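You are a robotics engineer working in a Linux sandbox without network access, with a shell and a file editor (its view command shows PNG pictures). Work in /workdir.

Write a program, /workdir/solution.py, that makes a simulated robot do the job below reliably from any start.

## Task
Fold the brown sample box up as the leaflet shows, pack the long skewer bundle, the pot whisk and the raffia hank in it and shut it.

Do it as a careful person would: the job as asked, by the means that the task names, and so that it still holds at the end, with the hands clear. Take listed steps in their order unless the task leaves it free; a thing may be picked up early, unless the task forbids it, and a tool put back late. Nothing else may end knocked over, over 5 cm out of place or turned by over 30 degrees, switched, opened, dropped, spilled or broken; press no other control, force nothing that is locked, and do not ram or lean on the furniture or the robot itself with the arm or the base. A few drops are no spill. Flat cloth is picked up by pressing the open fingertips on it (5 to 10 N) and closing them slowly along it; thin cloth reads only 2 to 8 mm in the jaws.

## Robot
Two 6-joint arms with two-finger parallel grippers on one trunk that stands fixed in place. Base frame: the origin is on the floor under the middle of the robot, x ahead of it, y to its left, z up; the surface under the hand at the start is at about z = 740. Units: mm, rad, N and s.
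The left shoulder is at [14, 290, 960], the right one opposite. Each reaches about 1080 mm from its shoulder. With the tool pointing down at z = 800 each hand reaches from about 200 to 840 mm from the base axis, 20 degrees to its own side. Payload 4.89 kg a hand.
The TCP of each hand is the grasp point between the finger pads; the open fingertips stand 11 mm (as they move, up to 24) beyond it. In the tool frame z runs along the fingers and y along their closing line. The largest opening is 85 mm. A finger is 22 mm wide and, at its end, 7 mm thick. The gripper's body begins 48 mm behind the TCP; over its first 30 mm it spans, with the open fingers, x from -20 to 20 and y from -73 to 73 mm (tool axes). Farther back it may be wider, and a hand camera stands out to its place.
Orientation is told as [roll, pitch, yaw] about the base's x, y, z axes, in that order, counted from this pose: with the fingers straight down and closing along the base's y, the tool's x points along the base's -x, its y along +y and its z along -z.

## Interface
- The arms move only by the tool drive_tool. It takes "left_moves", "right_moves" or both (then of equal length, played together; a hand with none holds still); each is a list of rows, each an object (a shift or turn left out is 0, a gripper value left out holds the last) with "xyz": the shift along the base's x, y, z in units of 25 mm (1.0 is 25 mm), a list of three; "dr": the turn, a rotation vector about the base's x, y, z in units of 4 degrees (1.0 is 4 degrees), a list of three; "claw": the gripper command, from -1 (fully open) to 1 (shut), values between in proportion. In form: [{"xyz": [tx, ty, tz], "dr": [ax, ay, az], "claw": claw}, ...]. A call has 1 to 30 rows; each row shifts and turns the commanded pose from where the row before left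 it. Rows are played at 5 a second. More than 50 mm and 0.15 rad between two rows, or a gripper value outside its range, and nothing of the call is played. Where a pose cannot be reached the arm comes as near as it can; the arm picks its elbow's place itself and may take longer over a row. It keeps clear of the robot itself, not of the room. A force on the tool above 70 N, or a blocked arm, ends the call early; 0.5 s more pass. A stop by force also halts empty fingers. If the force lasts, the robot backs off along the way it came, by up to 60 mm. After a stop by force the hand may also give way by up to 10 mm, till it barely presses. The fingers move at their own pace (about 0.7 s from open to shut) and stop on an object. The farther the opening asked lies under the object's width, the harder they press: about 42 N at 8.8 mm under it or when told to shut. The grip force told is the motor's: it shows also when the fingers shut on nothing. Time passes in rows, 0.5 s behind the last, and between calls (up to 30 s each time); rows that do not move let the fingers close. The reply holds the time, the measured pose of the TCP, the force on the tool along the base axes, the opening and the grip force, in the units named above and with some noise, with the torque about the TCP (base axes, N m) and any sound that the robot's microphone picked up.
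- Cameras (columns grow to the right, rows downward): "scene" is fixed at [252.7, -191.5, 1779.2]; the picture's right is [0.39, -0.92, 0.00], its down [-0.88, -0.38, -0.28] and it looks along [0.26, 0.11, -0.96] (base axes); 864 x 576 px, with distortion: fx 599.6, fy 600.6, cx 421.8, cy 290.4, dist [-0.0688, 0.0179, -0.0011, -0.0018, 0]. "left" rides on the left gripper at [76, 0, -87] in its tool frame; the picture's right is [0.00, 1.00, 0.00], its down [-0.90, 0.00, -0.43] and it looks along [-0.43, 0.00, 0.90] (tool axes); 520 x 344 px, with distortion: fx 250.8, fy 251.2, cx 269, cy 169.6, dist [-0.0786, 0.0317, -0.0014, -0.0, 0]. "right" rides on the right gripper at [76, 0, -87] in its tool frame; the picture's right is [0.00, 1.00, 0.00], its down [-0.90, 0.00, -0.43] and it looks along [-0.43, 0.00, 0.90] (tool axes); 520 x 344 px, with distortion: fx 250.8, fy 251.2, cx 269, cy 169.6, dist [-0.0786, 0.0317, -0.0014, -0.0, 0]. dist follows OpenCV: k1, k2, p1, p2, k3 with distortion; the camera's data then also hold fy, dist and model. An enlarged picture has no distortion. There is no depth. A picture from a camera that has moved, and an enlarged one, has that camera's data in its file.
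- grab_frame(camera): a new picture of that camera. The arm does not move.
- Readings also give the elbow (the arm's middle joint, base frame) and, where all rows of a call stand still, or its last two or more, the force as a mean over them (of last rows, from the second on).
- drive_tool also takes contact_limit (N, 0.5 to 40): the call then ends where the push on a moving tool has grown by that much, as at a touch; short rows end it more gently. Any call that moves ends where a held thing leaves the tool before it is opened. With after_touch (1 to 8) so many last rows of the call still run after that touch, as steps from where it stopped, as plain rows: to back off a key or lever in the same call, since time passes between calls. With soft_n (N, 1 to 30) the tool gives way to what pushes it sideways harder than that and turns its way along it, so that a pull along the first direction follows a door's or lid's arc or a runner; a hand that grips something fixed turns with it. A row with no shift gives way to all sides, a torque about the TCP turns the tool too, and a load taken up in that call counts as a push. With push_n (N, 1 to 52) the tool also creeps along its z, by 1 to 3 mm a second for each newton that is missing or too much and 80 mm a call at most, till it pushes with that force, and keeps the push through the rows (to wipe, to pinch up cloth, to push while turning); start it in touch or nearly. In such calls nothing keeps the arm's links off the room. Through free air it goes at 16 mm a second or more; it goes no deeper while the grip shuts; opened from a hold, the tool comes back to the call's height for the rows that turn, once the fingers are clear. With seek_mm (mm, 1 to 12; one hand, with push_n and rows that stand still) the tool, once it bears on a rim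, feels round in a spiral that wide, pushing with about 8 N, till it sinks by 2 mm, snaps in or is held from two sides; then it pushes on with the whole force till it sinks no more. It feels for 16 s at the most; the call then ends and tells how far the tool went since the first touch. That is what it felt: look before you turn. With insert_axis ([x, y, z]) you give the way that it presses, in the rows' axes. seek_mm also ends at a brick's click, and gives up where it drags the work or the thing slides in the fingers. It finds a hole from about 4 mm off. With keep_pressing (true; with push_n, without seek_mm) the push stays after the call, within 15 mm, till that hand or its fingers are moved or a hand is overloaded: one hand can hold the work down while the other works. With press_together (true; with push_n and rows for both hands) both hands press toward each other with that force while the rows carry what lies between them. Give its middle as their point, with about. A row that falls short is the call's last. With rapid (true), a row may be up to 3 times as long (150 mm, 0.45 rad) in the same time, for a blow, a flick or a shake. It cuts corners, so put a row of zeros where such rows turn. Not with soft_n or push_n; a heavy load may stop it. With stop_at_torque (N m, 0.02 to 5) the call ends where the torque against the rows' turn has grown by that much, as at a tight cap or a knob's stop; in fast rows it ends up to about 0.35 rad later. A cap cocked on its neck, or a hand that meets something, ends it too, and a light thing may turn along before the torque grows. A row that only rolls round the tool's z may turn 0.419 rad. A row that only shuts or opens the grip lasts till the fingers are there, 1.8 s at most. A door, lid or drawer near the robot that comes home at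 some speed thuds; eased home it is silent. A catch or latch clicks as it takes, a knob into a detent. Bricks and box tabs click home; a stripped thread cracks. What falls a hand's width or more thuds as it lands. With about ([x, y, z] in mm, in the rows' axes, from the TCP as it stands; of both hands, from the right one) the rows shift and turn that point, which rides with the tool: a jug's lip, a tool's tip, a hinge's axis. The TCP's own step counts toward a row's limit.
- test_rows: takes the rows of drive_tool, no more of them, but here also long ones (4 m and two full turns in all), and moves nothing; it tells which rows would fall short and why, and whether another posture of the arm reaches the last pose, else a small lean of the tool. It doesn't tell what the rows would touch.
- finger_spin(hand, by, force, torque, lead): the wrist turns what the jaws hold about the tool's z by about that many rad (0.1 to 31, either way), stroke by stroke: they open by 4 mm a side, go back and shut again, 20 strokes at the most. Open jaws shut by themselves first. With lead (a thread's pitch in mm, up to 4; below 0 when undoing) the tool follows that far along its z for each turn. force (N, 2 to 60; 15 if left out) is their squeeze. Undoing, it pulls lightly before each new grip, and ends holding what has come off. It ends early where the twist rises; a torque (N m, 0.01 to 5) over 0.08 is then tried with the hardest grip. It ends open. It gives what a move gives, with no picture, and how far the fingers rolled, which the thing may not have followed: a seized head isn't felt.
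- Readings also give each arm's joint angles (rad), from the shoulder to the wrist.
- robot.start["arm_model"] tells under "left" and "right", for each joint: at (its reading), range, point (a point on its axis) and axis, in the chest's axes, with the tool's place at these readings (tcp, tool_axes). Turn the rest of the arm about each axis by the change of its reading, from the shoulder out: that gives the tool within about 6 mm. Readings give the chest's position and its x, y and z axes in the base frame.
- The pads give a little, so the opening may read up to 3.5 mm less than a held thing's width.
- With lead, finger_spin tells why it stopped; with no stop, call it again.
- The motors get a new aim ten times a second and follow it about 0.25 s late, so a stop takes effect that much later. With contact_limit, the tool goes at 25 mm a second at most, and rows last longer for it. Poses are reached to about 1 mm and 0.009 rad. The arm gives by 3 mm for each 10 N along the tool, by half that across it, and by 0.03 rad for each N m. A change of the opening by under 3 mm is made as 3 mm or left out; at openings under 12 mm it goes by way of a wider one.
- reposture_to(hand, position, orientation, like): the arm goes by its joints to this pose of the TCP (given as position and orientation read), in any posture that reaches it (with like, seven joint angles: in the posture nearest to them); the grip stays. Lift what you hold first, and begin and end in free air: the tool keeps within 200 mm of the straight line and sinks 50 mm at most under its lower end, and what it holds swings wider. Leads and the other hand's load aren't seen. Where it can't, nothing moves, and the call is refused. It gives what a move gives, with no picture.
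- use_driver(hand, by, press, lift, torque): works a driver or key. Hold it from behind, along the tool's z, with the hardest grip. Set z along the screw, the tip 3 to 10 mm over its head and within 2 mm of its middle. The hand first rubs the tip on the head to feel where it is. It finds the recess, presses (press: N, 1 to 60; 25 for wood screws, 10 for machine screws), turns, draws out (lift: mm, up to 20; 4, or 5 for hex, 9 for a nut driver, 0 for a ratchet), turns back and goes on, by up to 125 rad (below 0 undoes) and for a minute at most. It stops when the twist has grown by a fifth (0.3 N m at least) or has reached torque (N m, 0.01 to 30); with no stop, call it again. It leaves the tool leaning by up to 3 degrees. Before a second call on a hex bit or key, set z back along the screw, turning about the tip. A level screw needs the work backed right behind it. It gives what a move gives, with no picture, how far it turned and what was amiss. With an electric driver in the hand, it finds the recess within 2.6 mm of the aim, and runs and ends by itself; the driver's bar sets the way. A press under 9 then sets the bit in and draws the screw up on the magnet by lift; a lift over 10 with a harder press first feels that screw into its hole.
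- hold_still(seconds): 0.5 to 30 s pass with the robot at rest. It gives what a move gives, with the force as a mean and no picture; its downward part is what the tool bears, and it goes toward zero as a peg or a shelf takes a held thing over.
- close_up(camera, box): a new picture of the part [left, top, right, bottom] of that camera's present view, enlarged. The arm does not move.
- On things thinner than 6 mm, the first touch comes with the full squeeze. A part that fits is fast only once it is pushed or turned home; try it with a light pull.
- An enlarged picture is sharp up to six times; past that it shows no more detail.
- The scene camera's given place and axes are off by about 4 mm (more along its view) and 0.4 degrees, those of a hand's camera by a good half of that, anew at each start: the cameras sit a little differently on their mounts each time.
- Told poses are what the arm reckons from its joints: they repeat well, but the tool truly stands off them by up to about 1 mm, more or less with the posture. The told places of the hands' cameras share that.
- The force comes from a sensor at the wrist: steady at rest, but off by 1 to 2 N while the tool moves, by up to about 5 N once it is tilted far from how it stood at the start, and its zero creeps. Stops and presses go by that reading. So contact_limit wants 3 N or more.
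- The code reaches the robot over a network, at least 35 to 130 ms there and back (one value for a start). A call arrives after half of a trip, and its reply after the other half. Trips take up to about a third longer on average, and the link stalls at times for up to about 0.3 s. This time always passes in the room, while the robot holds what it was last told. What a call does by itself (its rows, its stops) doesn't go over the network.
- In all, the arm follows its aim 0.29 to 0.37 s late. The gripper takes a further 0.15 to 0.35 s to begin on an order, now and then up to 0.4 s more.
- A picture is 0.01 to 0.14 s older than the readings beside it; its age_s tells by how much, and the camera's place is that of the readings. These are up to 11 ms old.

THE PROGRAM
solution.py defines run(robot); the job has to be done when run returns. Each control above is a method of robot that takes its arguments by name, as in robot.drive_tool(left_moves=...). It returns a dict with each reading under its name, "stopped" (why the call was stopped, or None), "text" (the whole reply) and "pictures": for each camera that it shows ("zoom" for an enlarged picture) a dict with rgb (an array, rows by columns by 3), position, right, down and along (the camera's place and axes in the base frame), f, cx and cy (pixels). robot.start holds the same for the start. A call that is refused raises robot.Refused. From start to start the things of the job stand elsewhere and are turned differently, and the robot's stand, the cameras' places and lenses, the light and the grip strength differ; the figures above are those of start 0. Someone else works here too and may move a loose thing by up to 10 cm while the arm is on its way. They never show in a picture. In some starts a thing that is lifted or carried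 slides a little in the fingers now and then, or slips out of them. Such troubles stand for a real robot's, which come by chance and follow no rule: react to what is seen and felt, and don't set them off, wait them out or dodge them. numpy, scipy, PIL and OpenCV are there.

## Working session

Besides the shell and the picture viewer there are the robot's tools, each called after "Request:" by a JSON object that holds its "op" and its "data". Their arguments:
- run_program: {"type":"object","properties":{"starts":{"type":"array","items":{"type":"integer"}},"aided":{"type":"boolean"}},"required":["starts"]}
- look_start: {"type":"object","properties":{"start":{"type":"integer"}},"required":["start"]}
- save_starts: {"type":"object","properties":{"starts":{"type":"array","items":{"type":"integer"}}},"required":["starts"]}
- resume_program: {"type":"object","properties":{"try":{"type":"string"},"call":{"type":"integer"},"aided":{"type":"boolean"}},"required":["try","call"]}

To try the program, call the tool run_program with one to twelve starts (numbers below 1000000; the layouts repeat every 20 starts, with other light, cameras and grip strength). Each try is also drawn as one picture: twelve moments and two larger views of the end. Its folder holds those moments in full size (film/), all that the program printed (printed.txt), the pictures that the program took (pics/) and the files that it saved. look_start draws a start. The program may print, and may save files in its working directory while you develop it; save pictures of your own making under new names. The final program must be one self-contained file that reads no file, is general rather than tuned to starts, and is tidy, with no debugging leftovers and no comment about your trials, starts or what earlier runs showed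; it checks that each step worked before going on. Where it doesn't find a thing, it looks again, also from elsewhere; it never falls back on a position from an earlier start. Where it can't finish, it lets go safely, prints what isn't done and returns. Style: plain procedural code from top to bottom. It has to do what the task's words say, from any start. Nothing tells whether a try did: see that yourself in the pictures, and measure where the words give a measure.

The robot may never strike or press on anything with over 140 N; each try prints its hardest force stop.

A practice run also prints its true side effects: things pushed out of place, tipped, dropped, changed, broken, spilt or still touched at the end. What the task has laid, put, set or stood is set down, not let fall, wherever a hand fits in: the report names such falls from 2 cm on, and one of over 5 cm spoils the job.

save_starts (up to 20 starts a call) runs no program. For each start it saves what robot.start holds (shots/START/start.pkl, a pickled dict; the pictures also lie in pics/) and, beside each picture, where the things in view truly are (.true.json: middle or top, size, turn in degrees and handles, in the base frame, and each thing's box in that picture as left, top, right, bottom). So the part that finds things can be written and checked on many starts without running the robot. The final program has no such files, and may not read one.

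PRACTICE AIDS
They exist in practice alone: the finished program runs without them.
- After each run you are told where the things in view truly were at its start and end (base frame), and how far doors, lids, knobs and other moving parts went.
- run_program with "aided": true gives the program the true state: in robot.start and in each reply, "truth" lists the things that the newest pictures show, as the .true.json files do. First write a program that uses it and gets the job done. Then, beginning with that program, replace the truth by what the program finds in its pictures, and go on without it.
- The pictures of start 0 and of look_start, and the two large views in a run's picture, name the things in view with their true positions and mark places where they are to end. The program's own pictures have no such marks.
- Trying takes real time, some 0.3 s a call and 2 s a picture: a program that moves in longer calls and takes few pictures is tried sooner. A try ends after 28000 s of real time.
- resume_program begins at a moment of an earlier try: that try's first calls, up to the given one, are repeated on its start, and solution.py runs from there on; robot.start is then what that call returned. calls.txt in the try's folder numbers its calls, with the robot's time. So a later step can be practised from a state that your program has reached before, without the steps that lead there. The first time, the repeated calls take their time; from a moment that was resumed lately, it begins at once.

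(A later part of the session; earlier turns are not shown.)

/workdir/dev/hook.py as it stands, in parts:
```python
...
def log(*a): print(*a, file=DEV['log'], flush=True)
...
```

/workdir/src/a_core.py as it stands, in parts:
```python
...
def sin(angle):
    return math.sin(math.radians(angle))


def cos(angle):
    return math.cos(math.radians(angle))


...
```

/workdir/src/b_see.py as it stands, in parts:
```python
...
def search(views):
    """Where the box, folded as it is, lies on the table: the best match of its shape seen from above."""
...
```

```bash
cd /workdir; cat src/b_see.py src/c_stage.py
```

```text
# ---------------------------------------------------------------- seeing the box

TABLE_COLOUR = np.array([86, 110, 138], np.float32)


def snap(camera):
    """A picture without distortion or colour cast, with its warmth: card is above 0 and the blue table below."""
    picture = state['robot'].grab_frame(camera=camera)['pictures'][camera]
    lens = np.array([[picture['f'], 0, picture['cx']], [0, picture.get('fy', picture['f']), picture['cy']], [0, 0, 1]])
    rgb = cv2.undistort(picture['rgb'].astype(np.float32), lens, np.array(picture.get('dist', np.zeros(5))))
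    table = rgb[..., 2] > 1.1 * rgb[..., 0] + 3
    if table.mean() > 0.1:
        state['gain'][camera] = TABLE_COLOUR / np.median(rgb[table], axis=0)
    rgb *= state['gain'][camera]
    red, _, blue = cv2.split(cv2.GaussianBlur(rgb, (0, 0), 0.7))
    warmth = (red - blue) / (red + blue + 20)
    return {'camera': camera, 'rgb': rgb, 'lens': lens, 'position': np.array(picture['position']),
            'axes': np.column_stack([picture['right'], picture['down'], picture['along']]),
            'warmth': warmth, 'excess': red - blue, 'card': (warmth > 0.11) * 1. - (warmth < -0.07)}


def project(view, points, mount=None):
    """Where points appear in a view. The mount is how the camera sits off its told place: shift and turn."""
    mount = state['mount'][view['camera']] if mount is None else mount
    seen = ((points - view['position']) @ view['axes'] - mount[:3]) @ cv2.Rodrigues(np.radians(mount[3:]))[0]
    seen = seen @ view['lens'].T
    return seen[..., :2] / np.maximum(seen[..., 2:], 1)


def sample(image, pixels):
    pixels = pixels.astype(np.float32)
    return cv2.remap(image.astype(np.float32), pixels[..., 0], pixels[..., 1], cv2.INTER_LINEAR)


def from_above(view, image, xs, ys, height=0.):
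    """An image of a view laid on a level grid, with rows along x and columns along y."""
    x, y = np.meshgrid(xs, ys, indexing='ij')
    return sample(image, project(view, np.dstack([x, y, np.full(x.shape, TABLE + height)])))


def placed_slabs(pose):
    frames = panel_frames(pose)
    return [slab @ frames[name][0].T + frames[name][1] for name, slab in SLABS]


def paint(shapes, size):
    """A mask of the convex hulls of the shapes."""
    mask = np.zeros(size, np.uint8)
    for shape in shapes:
        cv2.fillConvexPoly(mask, cv2.convexHull(np.rint(np.clip(shape, -5000, 5000) * 16).astype(np.int32)), 1, shift=4)
    return mask


def agreement(views, pose):
    """How much card, less how much table, the views show where the box would be in that pose."""
    slabs = placed_slabs(pose)
    return sum(view['card'][paint([project(view, slab) for slab in slabs], view['card'].shape) > 0].sum()
               for view in views)


def outline_points(view, pose):
    """Points on the box's outline in a view: their panels, places on the flat blank, pixels and outward normals."""
    shapes = [project(view, slab) for slab in placed_slabs(pose)]
    found = []
    for (name, slab), shape in zip(SLABS, shapes):
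        hull = cv2.convexHull(shape.astype(np.float32), returnPoints=False).ravel()
        for a, b in zip(hull, np.roll(hull, -1)):
            edge = shape[b] - shape[a]
            count = min(int(np.linalg.norm(edge) / 4), 80)
            found += [(name, slab[a] + (slab[b] - slab[a]) * (i + 0.5) / count, unit((edge[1], -edge[0])))
                      for i in range(count)]
    names, points, normals = (np.array(column) for column in zip(*found))
    pixels = project(view, carry_points(names, points, pose))
    free = 1 - paint(shapes, view['card'].shape)
    keep = sample(free, pixels[:, None] + normals[:, None] * np.array([2., 3.5, 5])[:, None]).min(1) > 0.9
    return names[keep], points[keep], pixels[keep], normals[keep]


def carry_points(names, points, pose):
    placed = np.empty_like(points)
    for name, (turn, shift) in panel_frames(pose).items():
        placed[names == name] = points[names == name] @ turn.T + shift
    return placed


def find_edges(view, pose, span):
    """Match the outline to the nearest change from card to table within span pixels of it."""
    names, points, pixels, normals = outline_points(view, pose)
    if not len(names):
        return names, points, pixels, normals
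    steps = np.arange(-span - 3, span + 3.1, 0.5)
    lines = pixels[:, None] + normals[:, None] * steps[:, None]
    warmth, excess = sample(view['warmth'], lines), sample(view['excess'], lines)
    inner, outer = warmth[:, :-12], warmth[:, 12:]
    drop = (excess[:, 4:-8] - excess[:, 8:-4]) * ((inner > 0.08) & (outer < -0.04))
    best = (drop * (1 - np.abs(steps[6:-6]) / (2 * span))).argmax(1)
    rows = np.arange(len(best))
    window = excess[rows[:, None], best[:, None] + np.arange(13)]
    share = (window - window[:, -1:]) / np.maximum(window[:, :1] - window[:, -1:], 1)
    offset = steps[best] + 0.5 * (np.clip(share, -0.2, 1.2).sum(1) - 0.5)
    keep = drop[rows, best] > 8
    return names[keep], points[keep], (pixels + normals * offset[:, None])[keep], normals[keep]


def misses(view, edges, pose, mount=None):
    names, points, pixels, normals = edges
    return ((project(view, carry_points(names, points, pose), mount) - pixels) * normals).sum(1)


def fit(views, pose, spans=(12, 6, 3), panels=(), camera=None):
    """Fit the box's place, those panels' angles and that camera's mount to the outline in the views.

    Returns the pose and the share of its outline in view that matches.
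    """
    keys = ['x', 'y', 'yaw', *panels]
    expected = np.array([pose[key] for key in keys] + [0.] * (6 if camera else 0))
    doubt = np.array([100, 100, 30] + [10] * len(panels) + ([4, 4, 4, 0.3, 0.3, 0.3] if camera else []))
    values = expected
    for span in spans:
        matches = [find_edges(view, pose, span) for view in views]

        def residuals(values):
            trial = dict(pose, **dict(zip(keys, values)))
            gaps = np.concatenate([misses(view, edges, trial, values[-6:] if camera else None)
                                   for view, edges in zip(views, matches)])
            softened = np.sign(gaps) * np.sqrt(np.log1p((gaps * 5 / span) ** 2))
            return np.concatenate([softened / 3, (values - expected) / doubt])

        values = least_squares(residuals, values, x_scale=doubt, ftol=1e-4).x
        pose = dict(pose, **dict(zip(keys, values)))
        if camera:
            state['mount'][camera] = values[-6:]
    right = wrong = 0
    for view in views:
        _, _, pixels, normals = outline_points(view, pose)
        inner, outer = sample(view['warmth'], pixels[:, None] + normals[:, None] * np.array([[-2.5], [2.5]])).T
        right += ((inner > 0.08) & (outer < -0.04)).sum()
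        wrong += ((inner < -0.07) | (outer > 0.11)).sum()
    return pose, right / max(80, right + wrong)


def search(views):
    """Where the box, folded as it is, lies on the table: the best match of its shape seen from above."""
    cell, half = 4, 72
    xs, ys = np.arange(-100, 1100, cell), np.arange(-650, 850, cell)
    card = np.clip(sum(from_above(view, view['card'], xs, ys, CARD) for view in views), -1, 1)
    best = (-np.inf, None)
    for yaw in range(-180, 180, 3):
        slabs = placed_slabs(dict(box, x=0, y=0, yaw=yaw))
        inside = paint([slab[:, 1::-1] / cell + half for slab in slabs], (2 * half + 1, 2 * half + 1))
        ring = cv2.dilate(inside, np.ones((9, 9), np.uint8)) - inside
        shape = (inside / inside.sum() - ring / ring.sum()).astype(np.float32)
        _, score, _, (column, row) = cv2.minMaxLoc(cv2.matchTemplate(card, shape, cv2.TM_CCORR))
        if score > best[0]:
            best = (score, dict(box, x=xs[row + half], y=ys[column + half], yaw=yaw))
    return best[1]


def camera_at(place, camera_heading, opening=85.):
    """The upright pose that puts a hand's camera there."""
    axes = upright(camera_heading)
    return place - axes @ np.array([76, 0, -87]), axes, opening


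def locate(views, guesses=({},)):
    """Bring the box up to date from the views, trying each guess at its angles. Returns whether it was found."""
    def settle(pose):
        for spans in ((12, 6), (6, 3, 3)):
            pose = max((dict(pose, **guess) for guess in guesses), key=lambda trial: agreement(views, trial))
            pose, share = fit(views, pose, spans, list(guesses[0]))
        return share, pose

    share, pose = settle(box)
    if share < 0.9:
        share, pose = max((share, pose), settle(search(views)), key=lambda result: result[0])
    if share > 0.7:
        box.update(pose)
    return share > 0.7


def look(hand, v=0, guesses=({},), back=110):
    """Look at the part of the box around v from that far toward the hand's own side, and from elsewhere if need be."""
    for u, height in ((0, 380), (-50, 460), (40, 520)):
        goal = camera_at(at(u, v + back * SIDE[hand], height), heading(along(0, back * SIDE[hand])))
        move(hand, *way_over(hand, goal, 90))
        if locate([snap(hand)], guesses):
            return
    raise Trouble('the box cannot be made out')


def hover(hand, pose):
    """Take a hand to a pose that depends on where the box is, and follow up if the other hand sees it elsewhere."""
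    for _ in range(3):
        goal = pose()
        travel({hand: goal, OTHER[hand]: aside(OTHER[hand])})
        locate([snap(OTHER[hand])])
        if np.linalg.norm(pose()[0] - goal[0]) < 10:
            return
    raise Trouble('the box does not lie still')


# ---------------------------------------------------------------- laying the blank square

PIVOT = (0, 56)  # the blank turns in the least room about this point
CELL = 4
MAP_X, MAP_Y = np.arange(100, 1000, CELL), np.arange(-600, 760, CELL)
# A shut fingertip's place in a corner of the blank's outline, and the way out of that corner.
FRONT_CORNER, BACK_NOTCH = np.array([(121.5, -122), (9, -9)]), np.array([(136.8, 118.5), (17, 9)])
CAGES = [(FRONT_CORNER, BACK_NOTCH * (-1, 1)), (FRONT_CORNER * (-1, 1), BACK_NOTCH), (BACK_NOTCH, BACK_NOTCH * (-1, 1))]


def high_pose(hand):
    return camera_at(np.array([470, 100 + 340 * SIDE[hand], TABLE + 560]), 90 * SIDE[hand])


def survey():
    """Find the blank, and from its look on three sides of each hand work out how that hand's camera sits."""
    for _ in range(3):
        travel({hand: high_pose(hand) for hand in SIDE})
        views = {hand: [snap(hand)] for hand in SIDE}
        for hand, side in SIDE.items():
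            for x, y, camera_heading in ((330, 100 + 60 * side, 180), (450, 100 - 110 * side, -90 * side)):
                travel({hand: camera_at(np.array([x, y, TABLE + 400]), camera_heading)})
                views[hand].append(snap(hand))
            travel({hand: high_pose(hand)})
        rough = search(views['left'] + views['right'])
        fits = [fit(views[hand], rough, (12, 8, 5, 3, 3), camera=hand) for hand in SIDE]
        if min(share for _, share in fits) > 0.6:
            box.update(fits[0][0])
            return map_room(views['left'] + views['right'])
    raise Trouble('the flat box cannot be found')


def map_room(views):
    """For each place on the table, how far it is to the nearest thing other than the blank."""
    blue = sum(from_above(view, view['warmth'] < -0.04, MAP_X, MAP_Y) for view in views) > 0.5
    blank = paint([(slab[:, 1::-1] - (MAP_Y[0], MAP_X[0])) / CELL for slab in placed_slabs(box)], blue.shape)
    free = cv2.morphologyEx(blue | cv2.dilate(blank, np.ones((3, 3))), cv2.MORPH_CLOSE, np.ones((3, 3)))
    front_edge = np.median(blue[:, np.abs(MAP_Y - 200) < 300].argmax(0))
    free[:int(front_edge) + 6] = 1
    free[MAP_X < 175] = 0
    return cv2.distanceTransform(free, cv2.DIST_L2, 5) * CELL


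def room_at(room, point):
    return room[np.abs(MAP_X - point[0]).argmin(), np.abs(MAP_Y - point[1]).argmin()]


def feel_table(hand):
    """Touch the blank, and from then on count that hand's heights from the table as felt."""
    axes = upright(180)
    travel({hand: tip(at(0, 0, 25), axes)})
    if not move(hand, tip(at(0, 0, -20), axes), step=2, contact_limit=4):
        raise Trouble('the table cannot be felt')
    state['rise'][hand] += CARD - height_of(hand)
    state[hand] = measured(hand)
    travel({hand: high_pose(hand)})


def berth(spot, yaw):
    """The blank's pose with its pivot on the spot; when nearly square, no nearer than the arms can work."""
    offset = rot(UP, yaw) @ np.array([*PIVOT, 0])
    x = np.interp(abs(wrap(yaw)), (10, 35), (max(spot[0], 470), spot[0]))
    return dict(box, x=x - offset[0], y=spot[1] - offset[1], yaw=yaw)


def choose_cage(room):
    """The two corners that the hands can best get at, with their cameras' sides, and how far they can turn."""
    options = []
    for cage in CAGES:
        corners = dict(zip(SIDE, sorted(cage, key=lambda corner: -at(*corner[0], 0)[1])))
        line = heading(at(*corners['left'][0], 0) - at(*corners['right'][0], 0)) - 90
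        turn = np.clip(wrap(-box['yaw']), -75 - line, 28 - line)
        clearance = min(room_at(room, at(*corner.sum(0), 0)) for corner in cage)
        if -84 < line < 33 and clearance > 20:
            sides = {hand: 1 if abs(wrap(box['yaw'] + turn / 2 - 185 + 30 * SIDE[hand])) < 90 else -1 for hand in SIDE}
            cost = abs(wrap(box['yaw'] + turn)) + 0.1 * abs(line + 25) - 0.2 * min(clearance, 60)
            options.append((cost, corners, sides, turn))
    if not options:
        raise Trouble('there is no room for the fingers beside the flat box')
    return min(options, key=lambda option: option[0])[1:]


def skim(hand, point):
    """The point at a height where a fingertip pushes the card's edge. Near its foot an arm is too stiff to rub."""
    return point + UP * np.interp(np.hypot(point[0] - 60, point[1] - 420 * SIDE[hand]), (330, 380), (0.9, 0.1))


def turn_blank(room, spot):
    """Take the blank between two shut fingertips and turn it on the spot as far toward square as they can."""
    corners, sides, turn = choose_cage(room)

    def cage(out, z=0, pose=box):
        return {hand: tip(skim(hand, at(*(corner[0] + out * corner[1]), z, pose)), orient((sides[hand], 0), pose=pose))
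                for hand, corner in corners.items()}

    def play(cages, **options):
        return drive({hand: [poses[hand] for poses in cages] for hand in SIDE}, **options)

    before = at(0, 0, 0)
    travel(cage(1, 200))
    if not locate([snap(hand) for hand in SIDE]) or np.linalg.norm(at(0, 0, 0) - before) > 10:
        return
    play([cage(1, 12)], step=30)
    if not play([cage(1)], step=2, contact_limit=25) and max(height_of(hand) for hand in SIDE) < 2:
        stroke = [berth(spot, box['yaw'] + angle) for angle in np.linspace(0, turn, int(abs(turn) / 6) + 2)]
        cages = [cage(0)] + [cage(0, 0, pose) for pose in stroke] + [cage(0.5, 2, stroke[-1])]
        if not play(cages, step=4, turn=2.5, contact_limit=25):
            box.update(stroke[-1])
    drive({hand: [shifted(hand, UP * 15), shifted(hand, UP * 200)] for hand in SIDE})


def drag_blank(shift):
    """Press on the base and slide the blank along. The fingertips slip on it by a sixth of their way."""
    start, axes = at(0, 0, 0) - shift / 10, upright(-90)
    travel({'right': tip(start + UP * 15, axes)})
    move('right', tip(start - UP * 3, axes), step=2.5, contact_limit=25)
    if height_of('right') > 1.5:
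        move('right', shifted('right', shift * 1.18), step=10)
        box.update(x=box['x'] + shift[0], y=box['y'] + shift[1])
    move('right', shifted('right', UP * 20), step=6)


def lay_square():
    """Bring the blank to open table, with its length straight ahead and its lid to the left."""
    room = survey()
    for hand in SIDE:
        feel_table(hand)
    x, y = np.meshgrid(MAP_X, MAP_Y, indexing='ij')
    merit = np.minimum(room, 255) - 0.1 * np.hypot(x - 520, y - 206) - 1000 * ((x > 520) | (np.abs(y - 230) > 70))
    spot = x.flat[merit.argmax()], y.flat[merit.argmax()]
    for _ in range(14):
        shift = at(*PIVOT, 0, berth(spot, box['yaw'])) - at(*PIVOT, 0)
        square = abs(wrap(box['yaw'])) < 3
        if np.linalg.norm(shift) > (10 if square else 30):
            drag_blank(shift)
        elif not square:
            turn_blank(room, spot)
        else:
            return
        travel({hand: high_pose(hand) for hand in SIDE})
        if not locate([snap(hand) for hand in SIDE]):
            room = survey()
    raise Trouble('the flat box cannot be laid square')
```

```bash
cd /workdir; cat dev/hook.py; cat dev/d_res.py; cat dev/d_all.py; cat dev/rep.py
```

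```text
# development only: truth log, clearance check, checkpoints
import pickle, sys, time, os
np.set_printoptions(suppress=True, precision=1, linewidth=200)
_ns = {'np': np, 'math': math, 'rot': rot, 'reach': finger_reach, 'HANDS': ('left', 'right')}
exec(open('/workdir/dev/clear.py').read(), _ns)
TR = {}; DEV = {'n': 0, 'log': open('log.txt', 'w'), 'tags': [], 'pics': 0}
SHORT = {'left side': 'near side', 'right side': 'far side', 'left front ear': 'near front ear', 'right front ear': 'far front ear', 'left back ear': 'near back ear', 'right back ear': 'far back ear', 'front wall': 'front wall', 'wall top': 'wall top', 'inner wall': 'inner wall', 'back wall': 'back wall', 'lid': 'lid', 'left lid wing': 'near wing', 'right lid wing': 'far wing', 'lid flap': 'flap'}
def ab(n): return ''.join(w[0] for w in n.split()).upper() if ' ' in n else n[:3].upper()
def log(*a): print(*a, file=DEV['log'], flush=True)
def true_pose():
    b = TR.get('brown sample box')
    if not b: return None
    a = math.radians(b['yaw']); A = [(0, 0)]; P = [b['centre'][:2]]
    for n, q in {'front wall': (0, -69), 'back wall': (0, 69), 'left side': (-111.5, 0), 'right side': (111.5, 0)}.items():
        if n in TR and TR[n]['t'] == b['t']: A.append(q); P.append(TR[n]['pivot'][:2])
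    A = np.array(A, float); P = np.array(P, float)
    if len(A) > 2:
        a0 = A - A.mean(0); p0 = P - P.mean(0); a += math.radians(wrap(math.degrees(math.atan2((a0[:, 0] * p0[:, 1] - a0[:, 1] * p0[:, 0]).sum(), (a0 * p0).sum()) - a))) / 2
    o = P.mean(0) - rot(UP, math.degrees(a))[:2, :2] @ A.mean(0)
    return o[0], o[1], math.degrees(a), b['tilt'], b['t']
def true_text():
    t = true_pose()
    if not t: return ''
    return f"|d {t[0]-box['x']:.1f},{t[1]-box['y']:.1f},{wrap(t[2]-box['yaw']):.1f}{' tilt%d' % t[3] if t[3] else ''}{'' if t[4] == DEV['n'] else '?'} " + ' '.join(
        f"{ab(k)}={TR[n]['now']:.0f}" for n, k in SHORT.items() if n in TR and TR[n]['t'] == DEV['n'] and abs(TR[n]['now']) > 1.5 and abs(TR[n]['now'] - DEV.get('shown', {}).get(n, 0)) > 1.5 and DEV.setdefault('shown', {}).__setitem__(n, TR[n]['now']) is None)
def where():
    f = sys._getframe(2); out = []
    while f and len(out) < 1:
        if f.f_code.co_name not in ('drive', 'move', 'call', 'play', '_drive', '<lambda>', '<listcomp>', '<dictcomp>', 'wrapped', 'travel', 'snap'): out.append(f"{f.f_code.co_name}:{f.f_lineno}")
        f = f.f_back
    return '<'.join(out)
class Spy:
    def __init__(s, robot): s.r = robot; s.start = robot.start; s.Refused = robot.Refused; s.keep(robot.start)
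    def keep(s, r):
        for t in r.get('truth') or []: TR[t['name'].replace('brown sample box ', '')] = dict(t, t=DEV['n'])
    def __getattr__(s, name):
        def call(**kw):
            r = getattr(s.r, name)(**kw); DEV['n'] += 1; s.keep(r)
            if name in ('drive_tool', 'hold_still'):
                state['reply'] = r; txt = f"[{DEV['n']}] {where()} "; B = rot(UP, box['yaw']); f = lambda v, n=1: ','.join(f'{x:.{n}f}' for x in v)
                for h in SIDE:
                    if h + '_moves' in kw or name == 'hold_still':
                        w = float(reading(h, 'opening')); p, R, _ = measured(h)
                        txt += f"{h[0].upper()}({f(B.T @ (p + R[:, 2] * finger_reach(min(w, 85)) - at(0, 0, 0)))}) F({f(B.T @ reading(h, 'contact_force'), 0)}) w{w:.1f}{'/%.0fN' % reading(h, 'finger_force') if reading(h, 'finger_force') > 4 else ''} "
                txt += true_text()
                for l in r['text'].split('\n'):
                    if not l.startswith(('t:', 'left_', 'right_', 'chest', 'left joints', 'right joints', 'stops so far')): txt += ' // ' + l[:90]
                log(txt)
            elif name == 'test_rows': log(f"[{DEV['n']}] test", r['text'][:300])
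            return r
        return call
_pace = pace
def pace(paths, step, turn):
    rows = _pace(paths, step, turn); g = (1e9, ''); fl = (1e9, '')
    for row in rows[::2] + rows[-1:]:
        st = {h: row[h][1] if h in row else measured(h) for h in SIDE}
        g = min(g, _ns['gap'](st['left'], st['right']))
        for h in row: fl = min(fl, _ns['floor_gap'](st[h]))
    if g[0] < 12: log(f'  hands gap {g[0]:.0f} {g[1]}')
    if fl[0] < 0: log(f'  floor gap {fl[0]:.0f} {fl[1]}')
    return rows
_snap = snap
def snap(camera):
    v = _snap(camera); DEV['pics'] += 1
    with open('views.pkl', 'ab') as f: pickle.dump({'n': DEV['n'], 'camera': camera, 'where': where(), 'box': dict(box), 'true': true_pose(), 'TR': {k: t for k, t in TR.items() if t['t'] == DEV['n']}, 'mount': dict(state['mount'])}, f)
    return v
_fit = fit
def fit(views, pose, *a, **k):
    p, share = _fit(views, pose, *a, **k); DEV['share'] = share
    if k.get('camera'):
        t = true_pose(); log('  calib', k['camera'], np.round(state['mount'][k['camera']] * [1, 1, 1, 10, 10, 10], 1), f'share {share:.2f}', t and f"err {p['x']-t[0]:.1f},{p['y']-t[1]:.1f},{wrap(p['yaw']-t[2]):.1f}")
    return p, share
_locate = locate
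def locate(views, guesses=({},)):
    ok = _locate(views, guesses); inv = {v: k for k, v in SHORT.items()}; t = true_pose()
    log(f"  [{DEV['n']}] LOCATE {ok} {DEV['share']:.2f} at {box['x']:.1f},{box['y']:.1f},{box['yaw']:.1f}", t and f"err {box['x']-t[0]:.1f},{box['y']-t[1]:.1f},{wrap(box['yaw']-t[2]):.1f}", ' '.join(f"{ab(n)}={box[n]:.0f}({TR[inv[n]]['now']:.0f})" if inv.get(n) in TR else f"{ab(n)}={box[n]:.0f}" for n in guesses[0]))
    return ok
_move = move
def move(hand, *poses, **options):
    if DEV.get('split') and sys._getframe(1).f_code.co_name == 'shut_lid' and 2 < len(poses) < 10:
        for p in poses:
            _move(hand, p, **options); log('     horn F', np.round(rot(UP, -box['yaw']) @ reading('right', 'contact_force')), 'at', np.round(in_box_axes(fingertips('right')), 1))
        return False
    return _move(hand, *poses, **options)
DEV['split'] = True
def checkpoint(tag):
    pickle.dump(({k: v for k, v in state.items() if k not in ('robot', 'reply')}, dict(box), DEV['n']), open(f'cp_{tag}.pkl', 'wb')); log(f"== checkpoint {tag} call {DEV['n']} t={state['reply']['t']}")
def restore(run_name, tag):
    st, b, n = pickle.load(open(f'/workdir/runs/{run_name}/cp_{tag}.pkl', 'rb')); state.update(st); box.update(b); DEV['n'] = n
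_spot = spot_good
def spot_good(view, name, place, reach, height=19.):
    s = _spot(view, name, place, reach, height); t = TR.get('long skewer bundle' if 'skewer' in name else name); t = t if t and t['t'] == DEV['n'] else None
    if s or (t and np.abs(np.subtract(t['centre'][:2], place[:2])).max() < reach):
        log(f"  [{DEV['n']}] SPOT {name}", s and f"uv {in_box_axes(s[0])[:2].round(0)} a {wrap(s[1]-box['yaw']):.0f}", t and (f"err {s[0][0]-t['centre'][0]:.0f},{s[0][1]-t['centre'][1]:.0f},{wrap(2*(s[1]-t['yaw']))/2:.0f} z{t['centre'][2]-TABLE:.0f} tilt{t['tilt']}" if s else f"MISSED {t['centre']}"))
    return s
def resume_steps(robot, run_name, tag, first, before=None):
    begin(Spy(robot)); restore(run_name, tag); log('resumed')
    if before: before()
    for step in STEPS[first:]:
        if not attempt(*step): return
    print('The box is folded, packed and shut.')
_cc = choose_cage
def choose_cage(room):
    r = _cc(room); c = r[0]; log(f"  CAGE yaw {box['yaw']:.0f} line {heading(at(*c['left'][0], 0) - at(*c['right'][0], 0)) - 90:.0f} turn {r[2]:.0f} room {room_at(room, at(*PIVOT, 0)):.0f}"); return r
exec(open('/workdir/dev/d_all.py').read())
def run(robot):
    def before():
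        state['gain'] = dict.fromkeys(SIDE, 1.); let_go('left')
    try: resume_steps(robot, '046_start36', 'fold_ears_front', 4, before)
    except SystemExit: pass
_attempt = attempt
def attempt(what, *a):
    r = _attempt(what, *a)
    if r: checkpoint(str([s[0] for s in STEPS].index(what)))
    return r
_withdraw = withdraw
def withdraw():
    log('TROUBLE', sys.exc_info()[1]); DEV['troubles'] = DEV.get('troubles', 0) + 1; _withdraw()
    if DEV['troubles'] > 2: raise SystemExit
_run = run
def run(robot):
    try: _run(Spy(robot))
    except SystemExit: pass
"""rep.py run_prefix: one compact line per start"""
import sys, glob, re
for d in sorted(glob.glob(f'/workdir/runs/{sys.argv[1]}_*')):
    L = open(d + '/log.txt').read().splitlines(); T = '\n'.join(L); n = lambda p: len(re.findall(p, T))
    cp = re.findall(r'checkpoint (\d+) call (\d+)', T); loc = re.findall(r'LOCATE True \S+ at (\S+) err (\S+)', T)
    err = max((max(abs(float(x)) for x in e.split(',')[:2]) for _, e in loc), default=0)
    rest = lambda k: ','.join(m for m in re.findall(r'LOCATE.* ' + k + r'=\S+?\((\d+)\)', T) if int(m) > 5)
    print(d[-9:], 'cp', cp[-1] if cp else '', 'box', loc[-1][0], f'maxerr {err:.0f}', 'drag', n(r'drag_blank.*\n(?!.*drag_blank)'), 'cage', n('CAGE'), 'stops', n('passed its limit'), 'notloc', n('LOCATE False'),
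          'sides', rest('FS'), rest('NS'), 'tucks', n(r'tuck_front.*\n(?!.*tuck_front)'), 'press', n(r'press_front.*\n(?!.*press_front)'), 'NW', rest('NW'), 'flap', rest('FLA'), 'picks', n(r'pick:.*\n(?!.*(pick:|SPOT))'), 'lid', rest('LID'), 'miss', n('MISSED'))
    for l in L:
        if 'TROUBLE' in l or 'out of reach' in l or 'hands gap' in l: print('     ', l[:60], '...', l[-110:] if len(l) > 170 else l[60:])
```

```bash
cd /workdir; cat > dev/ang.py <<'EOF'
import sys,re,glob
for pat in sys.argv[1:]:
  for d in sorted(glob.glob(f'runs/{pat}_*')):
    try: L=open(d+'/log.txt').read().splitlines()
    except: continue
    ang={}; at10=None; tr=[]
    for l in L:
        if l.startswith('== checkpoint 10'): at10=dict(ang)
        if l.startswith('['):
            new=dict((k,int(v)) for k,v in re.findall(r'\b([A-Z]{2,3})=(-?\d+)',l))
            ang.update(new)
            if at10 and 'shut_lid' in l:
                m=re.search(r'L\([^)]*\) F\(([^)]*)\)',l)
                if m: tr.append(f"{ang.get('LID')}:{m.group(1)}")
    if at10: print(d[5:],' '.join(f'{k}={v}' for k,v in at10.items()),'\n     ',' '.join(tr[:12]))
EOF
python3 dev/ang.py 049 051
```

```text
049_start101 FS=90 FFE=90 FBE=91 NS=89 NFE=90 NBE=92 WT=92 IW=86 FW=90 BW=37 NW=88 FLA=76 LID=9 
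      14:-0,4,0 28:2,4,0 43:1,4,0 53:1,3,1 63:2,4,4 70:0,5,3 76:1,4,3 82:-0,5,8 92:1,0,7 90:1,0,-1
049_start102 FS=91 FFE=90 FBE=93 NS=90 NFE=90 NBE=94 WT=93 IW=86 FW=91 BW=36 NW=86 FLA=76 LID=9 
      12:0,5,1 26:1,5,2 41:2,5,3 52:2,4,4 61:0,5,5 67:1,8,6 73:1,8,7 80:-0,9,11 92:-0,1,8 89:1,2,1
049_start103 FS=90 FFE=90 FBE=91 NS=91 NFE=90 NBE=93 WT=94 IW=85 FW=90 BW=36 NW=88 FLA=76 LID=9 
      13:0,3,1 28:-1,3,1 43:1,3,2 53:-1,2,2 62:-2,4,6 68:1,5,5 73:1,6,6 80:0,7,10 92:-0,-0,6 90:0,-0,-0
049_start104 FS=90 FFE=91 FBE=91 NS=90 NFE=90 NBE=93 WT=92 IW=87 FW=89 NW=88 FLA=74 BW=36 LID=9 
      13:-0,3,1 28:-1,3,1 43:-1,3,2 53:-1,2,2 61:-3,7,9 67:-1,7,6 74:-1,5,5 78:-5,10,15 92:-3,1,9 90:-1,-0,-0
049_start109 FS=92 FFE=90 FBE=91 NS=90 NFE=90 NBE=93 WT=94 IW=85 FW=90 BW=36 NW=88 FLA=73 LID=9 
      12:1,2,1 27:2,2,2 42:1,1,3 53:2,0,2 61:-1,2,5 67:0,5,5 72:1,5,6 80:-0,5,10 93:-1,-1,7 93:1,-1,-0
049_start118 FS=90 FFE=90 FBE=94 NS=92 NFE=90 NBE=97 WT=94 IW=85 FW=89 BW=36 NW=90 FLA=74 LID=9 
      10:-2,4,-0 25:-0,4,2 40:-1,3,2 51:0,3,2 57:-4,8,12 67:-1,7,5 72:-1,7,6 78:-3,9,14 92:-2,1,6 91:-1,1,-1
051_start124 FS=90 FFE=90 FBE=91 NS=90 NFE=90 NBE=91 WT=94 IW=85 FW=91 BW=36 NW=87 FLA=73 LID=9 
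      14:-1,2,1 28:0,2,1 44:1,1,1 53:-1,1,2 61:-1,4,7 66:-0,8,5 72:1,5,5 78:-3,7,13 92:-1,-0,6 92:0,-1,-1
051_start125 FS=90 FFE=89 FBE=91 NS=90 NFE=89 NBE=92 WT=90 IW=89 FW=89 NW=89 FLA=70 BW=36 LID=9 
      11:2,4,1 26:2,4,2 42:0,4,2 52:0,2,3 58:-1,11,13 66:0,8,7 71:1,9,8 78:-1,9,16 93:-1,1,10 93:1,1,0
051_start126 FS=92 FFE=90 FBE=93 NS=92 NFE=90 NBE=91 WT=94 IW=85 FW=90 BW=36 NW=87 FLA=70 LID=9 
      12:-1,3,1 27:-0,3,1 42:-1,3,1 46:-4,13,15 46:-10,26,37 46:-2,42,42 46:-1,0,4 26:-1,1,-0 28:-1,1,0 30:-1,1,0 28:-1,8,9 28:-8,20,28
051_start127 FS=91 FFE=90 FBE=92 NS=91 NFE=90 NBE=93 WT=94 IW=85 FW=90 BW=36 NW=87 FLA=73 LID=9 
      13:-1,6,3 28:0,5,3 43:0,4,3 53:0,5,3 62:-1,7,7 62:-4,30,20 73:-0,8,7 80:-2,8,13 92:-1,2,10 92:-0,1,0
051_start128 FS=90 FFE=90 FBE=90 NS=90 NFE=90 NBE=91 WT=94 IW=85 FW=90 BW=37 NW=89 FLA=72 LID=9 
      13:-2,3,1 28:-3,3,1 43:-1,2,2 54:-4,1,2 58:-6,10,16 67:-1,7,6 72:-1,7,6 78:-6,8,14 92:-3,0,7 92:-2,-1,0
051_start130 FS=90 FFE=90 FBE=92 NS=89 NFE=90 NBE=90 WT=94 IW=85 FW=89 BW=36 NW=89 FLA=70 LID=9 
      12:1,3,0 27:1,4,2 42:-0,3,2 52:1,1,2 58:-5,11,13 58:-5,31,25 58:-2,1,3 35:-0,1,0 39:0,1,1 43:0,2,1 49:-0,3,1 52:-4,13,18
051_start132 FS=90 FFE=90 FBE=91 NS=89 NFE=90 NBE=90 WT=94 IW=85 FW=88 BW=36 NW=90 FLA=71 LID=9 
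      13:0,4,-0 27:1,4,2 42:1,3,1 53:2,3,2 58:-4,11,13 60:-5,23,20 72:-0,7,6 78:-2,9,13 92:-1,0,7 92:1,0,-1
051_start138 FS=90 FFE=91 FBE=91 NS=90 NFE=91 NBE=90 WT=92 IW=87 FW=88 BW=37 NW=90 FLA=72 LID=9 
      12:2,2,1 27:2,3,1 42:3,2,3 52:2,1,3 59:-2,8,11 65:1,8,6 72:1,6,6 79:0,8,11 93:1,-0,7 93:1,-0,-1
```

```bash
cd /workdir
python3 dev/rep.py 051 | cut -c1-230; cat > /tmp/horn.py <<'EOF'
import numpy as np
r=np.radians
for bw in (91,86.5):
  for phi in (70,73,76):
    out=[]
    for lean in (0,4,8,11,14,17,20,25):
        H=np.array([69+38.2*np.cos(r(bw)),1.5+38.2*np.sin(r(bw))])
        for A in np.arange(120,180,0.1):
            c=H+128*np.array([np.cos(r(A)),np.sin(r(A))])
            d=np.array([np.cos(r(A+phi)),np.sin(r(A+phi))]); n=np.array([d[1],-d[0]])
            t=c+30*d+1.5*n
            ax=np.array([-np.sin(r(lean)),np.cos(r(lean))]); nn=np.array([ax[1],-ax[0]])
            q=t-np.array([-59,41]); h=q@ax; off=q@nn
            w=0 if h<38 else 3 if h<60 else 6.5
            if off<w: break
        out.append(f'{lean}:A{A:.0f} h{h:.0f} m{A+phi-180-lean-31:+.0f}')
    print(bw,phi,' | '.join(out))
EOF
python3 /tmp/horn.py
```

```text
_start124 cp ('11', '326') box 466.8,111.2,0.6 maxerr 2 drag 1 cage 2 stops 0 notloc 0 sides 90 91 tucks 1 press 1 NW 87 flap 75 picks 3 lid 91 miss 0
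_start125 cp ('11', '327') box 467.4,204.7,0.8 maxerr 2 drag 1 cage 1 stops 0 notloc 0 sides 90 91 tucks 2 press 1 NW 89 flap 73 picks 3 lid 92 miss 0
_start126 cp ('10', '314') box 519.8,132.3,-2.0 maxerr 3 drag 1 cage 3 stops 4 notloc 2 sides 90 90 tucks 1 press 1 NW 87 flap 73 picks 3 lid  miss 0
      TROUBLE stopped in row 3 (left hand): the force on the tool  ... passed its limit at 75 N (the readings are from after the stop); the commanded pose is now the measured one
      TROUBLE the box cannot be held down ... 
      TROUBLE stopped in row 3 (left hand): the force on the tool  ... passed its limit at 74 N (the readings are from after the stop); the commanded pose is now the measured one
_start127 cp ('11', '326') box 516.0,141.3,-3.6 maxerr 3 drag 1 cage 2 stops 0 notloc 0 sides 91 88 tucks 1 press 1 NW 87 flap 75 picks 3 lid 91 miss 0
_start128 cp ('11', '315') box 523.7,134.0,0.7 maxerr 2 drag 1 cage 1 stops 0 notloc 0 sides 90 90 tucks 1 press 1 NW 89 flap 73 picks 3 lid 92 miss 0
_start130 cp ('10', '301') box 515.0,149.5,-3.1 maxerr 2 drag 2 cage 1 stops 6 notloc 2 sides 89 92 tucks 1 press 1 NW 89 flap 71 picks 3 lid  miss 0
      TROUBLE stopped in row 3 (right hand): the force on the tool ...  passed its limit at 70 N (the readings are from after the stop); the commanded pose is now the measured one
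      TROUBLE stopped in row 2 (left hand): the force on the tool  ... passed its limit at 78 N (the readings are from after the stop); the commanded pose is now the measured one
      TROUBLE stopped in row 3 (left hand): the force on the tool  ... passed its limit at 75 N (the readings are from after the stop); the commanded pose is now the measured one
_start132 cp ('11', '336') box 502.8,176.2,0.6 maxerr 2 drag 2 cage 1 stops 0 notloc 0 sides 90 91 tucks 2 press 1 NW 90 flap 74 picks 3 lid 92 miss 0
_start138 cp ('11', '312') box 471.9,172.4,-2.1 maxerr 2 drag 1 cage 1 stops 0 notloc 0 sides 90 92 tucks 1 press 1 NW 90 flap 75 picks 3 lid 91 miss 0
91 70 0:A137 h74 m-4 | 4:A141 h66 m-4 | 8:A146 h53 m-3 | 11:A149 h48 m-3 | 14:A150 h44 m-5 | 17:A152 h41 m-6 | 20:A156 h33 m-5 | 25:A158 h29 m-8
91 73 0:A137 h71 m-1 | 4:A141 h63 m-1 | 8:A147 h50 m+1 | 11:A149 h45 m+0 | 14:A151 h42 m-1 | 17:A153 h38 m-2 | 20:A156 h30 m-2 | 25:A158 h27 m-5
91 76 0:A138 h69 m+3 | 4:A142 h61 m+3 | 8:A148 h47 m+5 | 11:A150 h43 m+4 | 14:A152 h39 m+3 | 17:A155 h31 m+3 | 20:A157 h28 m+2 | 25:A158 h24 m-2
86.5 70 0:A139 h69 m-2 | 4:A143 h60 m-2 | 8:A149 h47 m-0 | 11:A151 h42 m-1 | 14:A153 h39 m-2 | 17:A157 h30 m-1 | 20:A158 h27 m-3 | 25:A159 h24 m-7
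86.5 73 0:A140 h66 m+2 | 4:A147 h51 m+5 | 8:A150 h44 m+4 | 11:A152 h40 m+3 | 14:A156 h30 m+4 | 17:A157 h27 m+2 | 20:A158 h25 m+0 | 25:A160 h22 m-3
86.5 76 0:A141 h63 m+6 | 4:A147 h48 m+8 | 8:A150 h41 m+7 | 11:A155 h30 m+9 | 14:A157 h27 m+8 | 17:A158 h24 m+6 | 20:A159 h22 m+4 | 25:A160 h19 m+0
```

```bash
cd /workdir; for d in runs/049_* runs/051_*; do echo -n "${d:5} "; awk '/checkpoint 5/{f=1} /checkpoint 9/{f=0} f' $d/log.txt | grep -o 'LOCATE.*' | grep -oE '(FW|NW|FLA|BW)=[-0-9]+\([0-9]{2}\)' | tr '\n' ' '; echo; done; awk '/checkpoint 5/{f=1} /checkpoint 6/{f=0} f' runs/051_start126/log.txt | cut -c1-150;  awk '/checkpoint 8/{f=1} /checkpoint 9/{f=0} f' runs/051_start126/log.txt | cut -c1-150; grep -h checkpoint runs/051_start126/log.txt runs/051_start130/log.txt | tr '\n' ' '
```

```text
049_start101 FW=90(90) NW=89(88) FLA=81(79) BW=17(17) BW=36(37) 
049_start102 FW=91(91) NW=87(86) FLA=81(78) BW=16(17) BW=34(36) 
049_start103 FW=89(90) NW=88(88) FLA=81(79) BW=16(17) BW=35(36) 
049_start104 FW=88(89) NW=89(88) FLA=78(76) BW=17(17) BW=35(36) 
049_start105 FW=88(88) 
049_start109 FW=90(90) NW=89(88) FLA=77(74) BW=16(17) BW=35(36) 
049_start112 
049_start118 FW=90(89) NW=89(90) FLA=77(75) BW=15(17) BW=33(36) 
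051_start124 FW=90(91) NW=87(87) FLA=77(75) BW=16(17) BW=34(36) 
051_start125 FW=88(89) NW=89(89) FLA=75(73) BW=16(18) BW=34(36) 
051_start126 FW=90(90) NW=87(87) FLA=74(73) BW=16(17) BW=35(36) 
051_start127 FW=89(90) NW=88(87) FLA=77(75) BW=17(16) BW=36(36) 
051_start128 FW=90(90) NW=89(89) FLA=76(73) BW=14(17) BW=33(37) 
051_start130 FW=89(89) NW=90(89) FLA=73(71) BW=17(17) BW=35(36) 
051_start132 FW=88(88) NW=91(90) FLA=75(74) BW=16(17) BW=35(36) 
051_start138 FW=88(88) NW=90(90) FLA=76(75) BW=16(17) BW=35(37) 
== checkpoint 5 call 181 t=470.0
[182] hover:438 L(-10.0,320.2,279.7) F(-0,0,-0) w85.1 R(-62.1,154.8,54.8) F(1,2,0) w0.0/31N |d -1.2,1.0,-0.4 
  [183] LOCATE True 1.00 at 519.9,133.9,-2.5 err 0.2,-0.9,0.3 
[184] hold_down:613 R(-62.9,154.0,8.9) F(1,1,0) w0.0/31N |d -0.2,0.9,-0.3 
[185] keep_pressing:600 R(-62.9,153.8,7.7) F(-4,-6,42) w0.0/29N |d -0.2,0.9,-0.3 
[186] look:428 L(-0.8,215.5,282.3) F(-0,-0,0) w85.1 |d -0.2,0.9,-0.3 
  [187] LOCATE True 1.00 at 520.0,134.4,-2.5 err 0.3,-0.5,0.3 FW=2(0)
[188] prise:639 L(108.8,181.2,11.4) F(0,0,-0) w69.9 |d -0.3,0.6,-0.3 
[189] prise:641 L(99.4,181.6,5.2) F(20,1,-0) w73.0/11N |d -0.2,0.6,0.2 FW=4
[190] prise:644 L(87.5,181.9,26.7) F(11,-0,6) w71.4/6N |d 0.1,0.8,0.3 FW=53
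[191] prise:645 L(109.4,181.0,9.8) F(-0,0,-0) w69.9 |d 0.1,0.8,0.3 FW=24
[192] fold_over:656 L(75.0,181.1,23.6) F(5,0,-4) w70.3 |d 0.1,0.8,0.3 FW=84
[193] fold_over:659 L(70.1,181.1,12.6) F(0,-1,3) w29.6 |d 0.1,0.8,0.3 FW=157
[194] fold_over:659 L(70.1,181.1,12.5) F(0,-1,3) w29.6 |d 0.1,0.8,0.3 
[195] fold_over:661 L(114.9,181.2,46.7) F(-1,1,-0) w29.6 |d 0.1,0.8,0.3 FW=90
[196] look:428 L(-0.0,214.8,281.9) F(-0,1,-0) w85.1 |d 0.3,0.8,0.3 
  [197] LOCATE True 1.00 at 520.3,135.0,-2.3 err 0.1,-0.2,-0.0 FW=90(90)
[198] let_go:620 R(-64.6,153.4,15.0) F(1,1,-0) w0.0/31N |d -0.7,0.2,0.1 
== checkpoint 8 call 231 t=608.4
[232] hover:438 L(-11.3,321.4,279.4) F(-0,0,-0) w85.1 R(1.2,-18.0,55.0) F(2,1,1) w0.0/32N |d -2.0,-1.0,0.0 
  [233] LOCATE True 1.00 at 520.5,133.5,-1.8 err 0.3,-1.3,0.1 
[234] hold_down:613 R(1.0,-17.0,8.5) F(1,1,-0) w0.0/32N |d -0.3,1.3,-0.1 
[235] keep_pressing:600 R(1.0,-17.0,7.5) F(1,1,25) w0.0/28N |d -0.3,1.3,-0.1 
[236] look:428 L(-2.4,184.7,282.5) F(-1,0,-1) w85.1 |d -0.3,1.3,-0.1 
  [237] LOCATE True 1.00 at 520.7,134.3,-1.7 err 0.5,-0.5,0.2 BW=1(0) LID=-2(0)
[238] lift_by_flap:841 L(-1.6,248.2,45.2) F(-1,0,0) w30.4 |d -0.5,0.5,-0.2 
[239] lift_by_flap:842 L(-1.9,238.7,13.1) F(-1,-1,0) w2.7/34N |d -0.5,0.5,-0.2 
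[240] lift_by_flap:844 L(-1.8,214.1,92.1) F(0,0,-0) w2.7/33N |d -0.3,0.5,-0.2 BW=26 LID=3 FLA=70
[241] lift_by_flap:845 L(-1.3,206.2,128.7) F(-0,-0,-0) w30.0 |d -0.3,0.5,-0.2 BW=17
[242] raise_back:873 L(-1.4,206.1,258.3) F(0,-0,-1) w30.0 |d -0.3,0.5,-0.2 
[243] look:428 L(-0.8,184.6,281.9) F(-0,0,0) w85.1 |d -0.3,0.5,-0.2 
  [244] LOCATE True 1.00 at 520.9,134.1,-1.8 err 0.5,-0.7,0.1 BW=16(17) LID=2(0)
[245] push_back_wall_up:855 L(-0.3,277.6,21.6) F(-2,1,-0) w0.0/28N |d -0.5,0.7,-0.1 
[246] push_back_wall_up:856 L(-0.3,77.0,95.2) F(-2,2,-0) w0.0/29N |d -0.5,0.9,-0.2 BW=86 LID=9
[247] raise_back:871 L(-0.5,257.0,87.5) F(-1,1,0) w0.0/28N |d -0.5,0.7,-0.1 BW=36
[248] raise_back:873 L(-1.0,256.7,218.3) F(-1,0,-1) w0.0/28N |d -0.5,0.7,-0.1 
[249] look:428 L(-0.8,184.8,281.9) F(-0,0,-1) w85.1 |d -0.5,0.7,-0.1 
  [250] LOCATE True 1.00 at 520.7,133.8,-1.8 err 0.3,-1.0,0.1 BW=35(36) LID=2(1)
[251] let_go:620 R(-1.2,-18.0,25.6) F(2,2,-0) w0.0/31N |d -1.3,0.4,-0.1 
== checkpoint 0 call 60 t=150.4 == checkpoint 1 call 77 t=198.2 == checkpoint 2 call 94 t=246.1 == checkpoint 3 call 115 t=300.8 == checkpoint 4 call 160 t=415.2 == checkpoint 5 call 181 t=470.0 == checkpoint 6 call 198 t=513.7 == checkpoint 7 call 215 t=560.2 == checkpoint 8 call 231 t=608.4 == checkpoint 9 call 251 t=668.3 == checkpoint 10 call 314 t=776.0 == checkpoint 0 call 45 t=110.8 == checkpoint 1 call 62 t=158.3 == checkpoint 2 call 79 t=206.0 == checkpoint 3 call 100 t=260.1 == checkpoint 4 call 146 t=374.6 == checkpoint 5 call 168 t=431.1 == checkpoint 6 call 185 t=474.7 == checkpoint 7 call 202 t=520.2 == checkpoint 8 call 218 t=569.4 == checkpoint 9 call 238 t=630.0 == checkpoint 10 call 301 t=737.4 
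```

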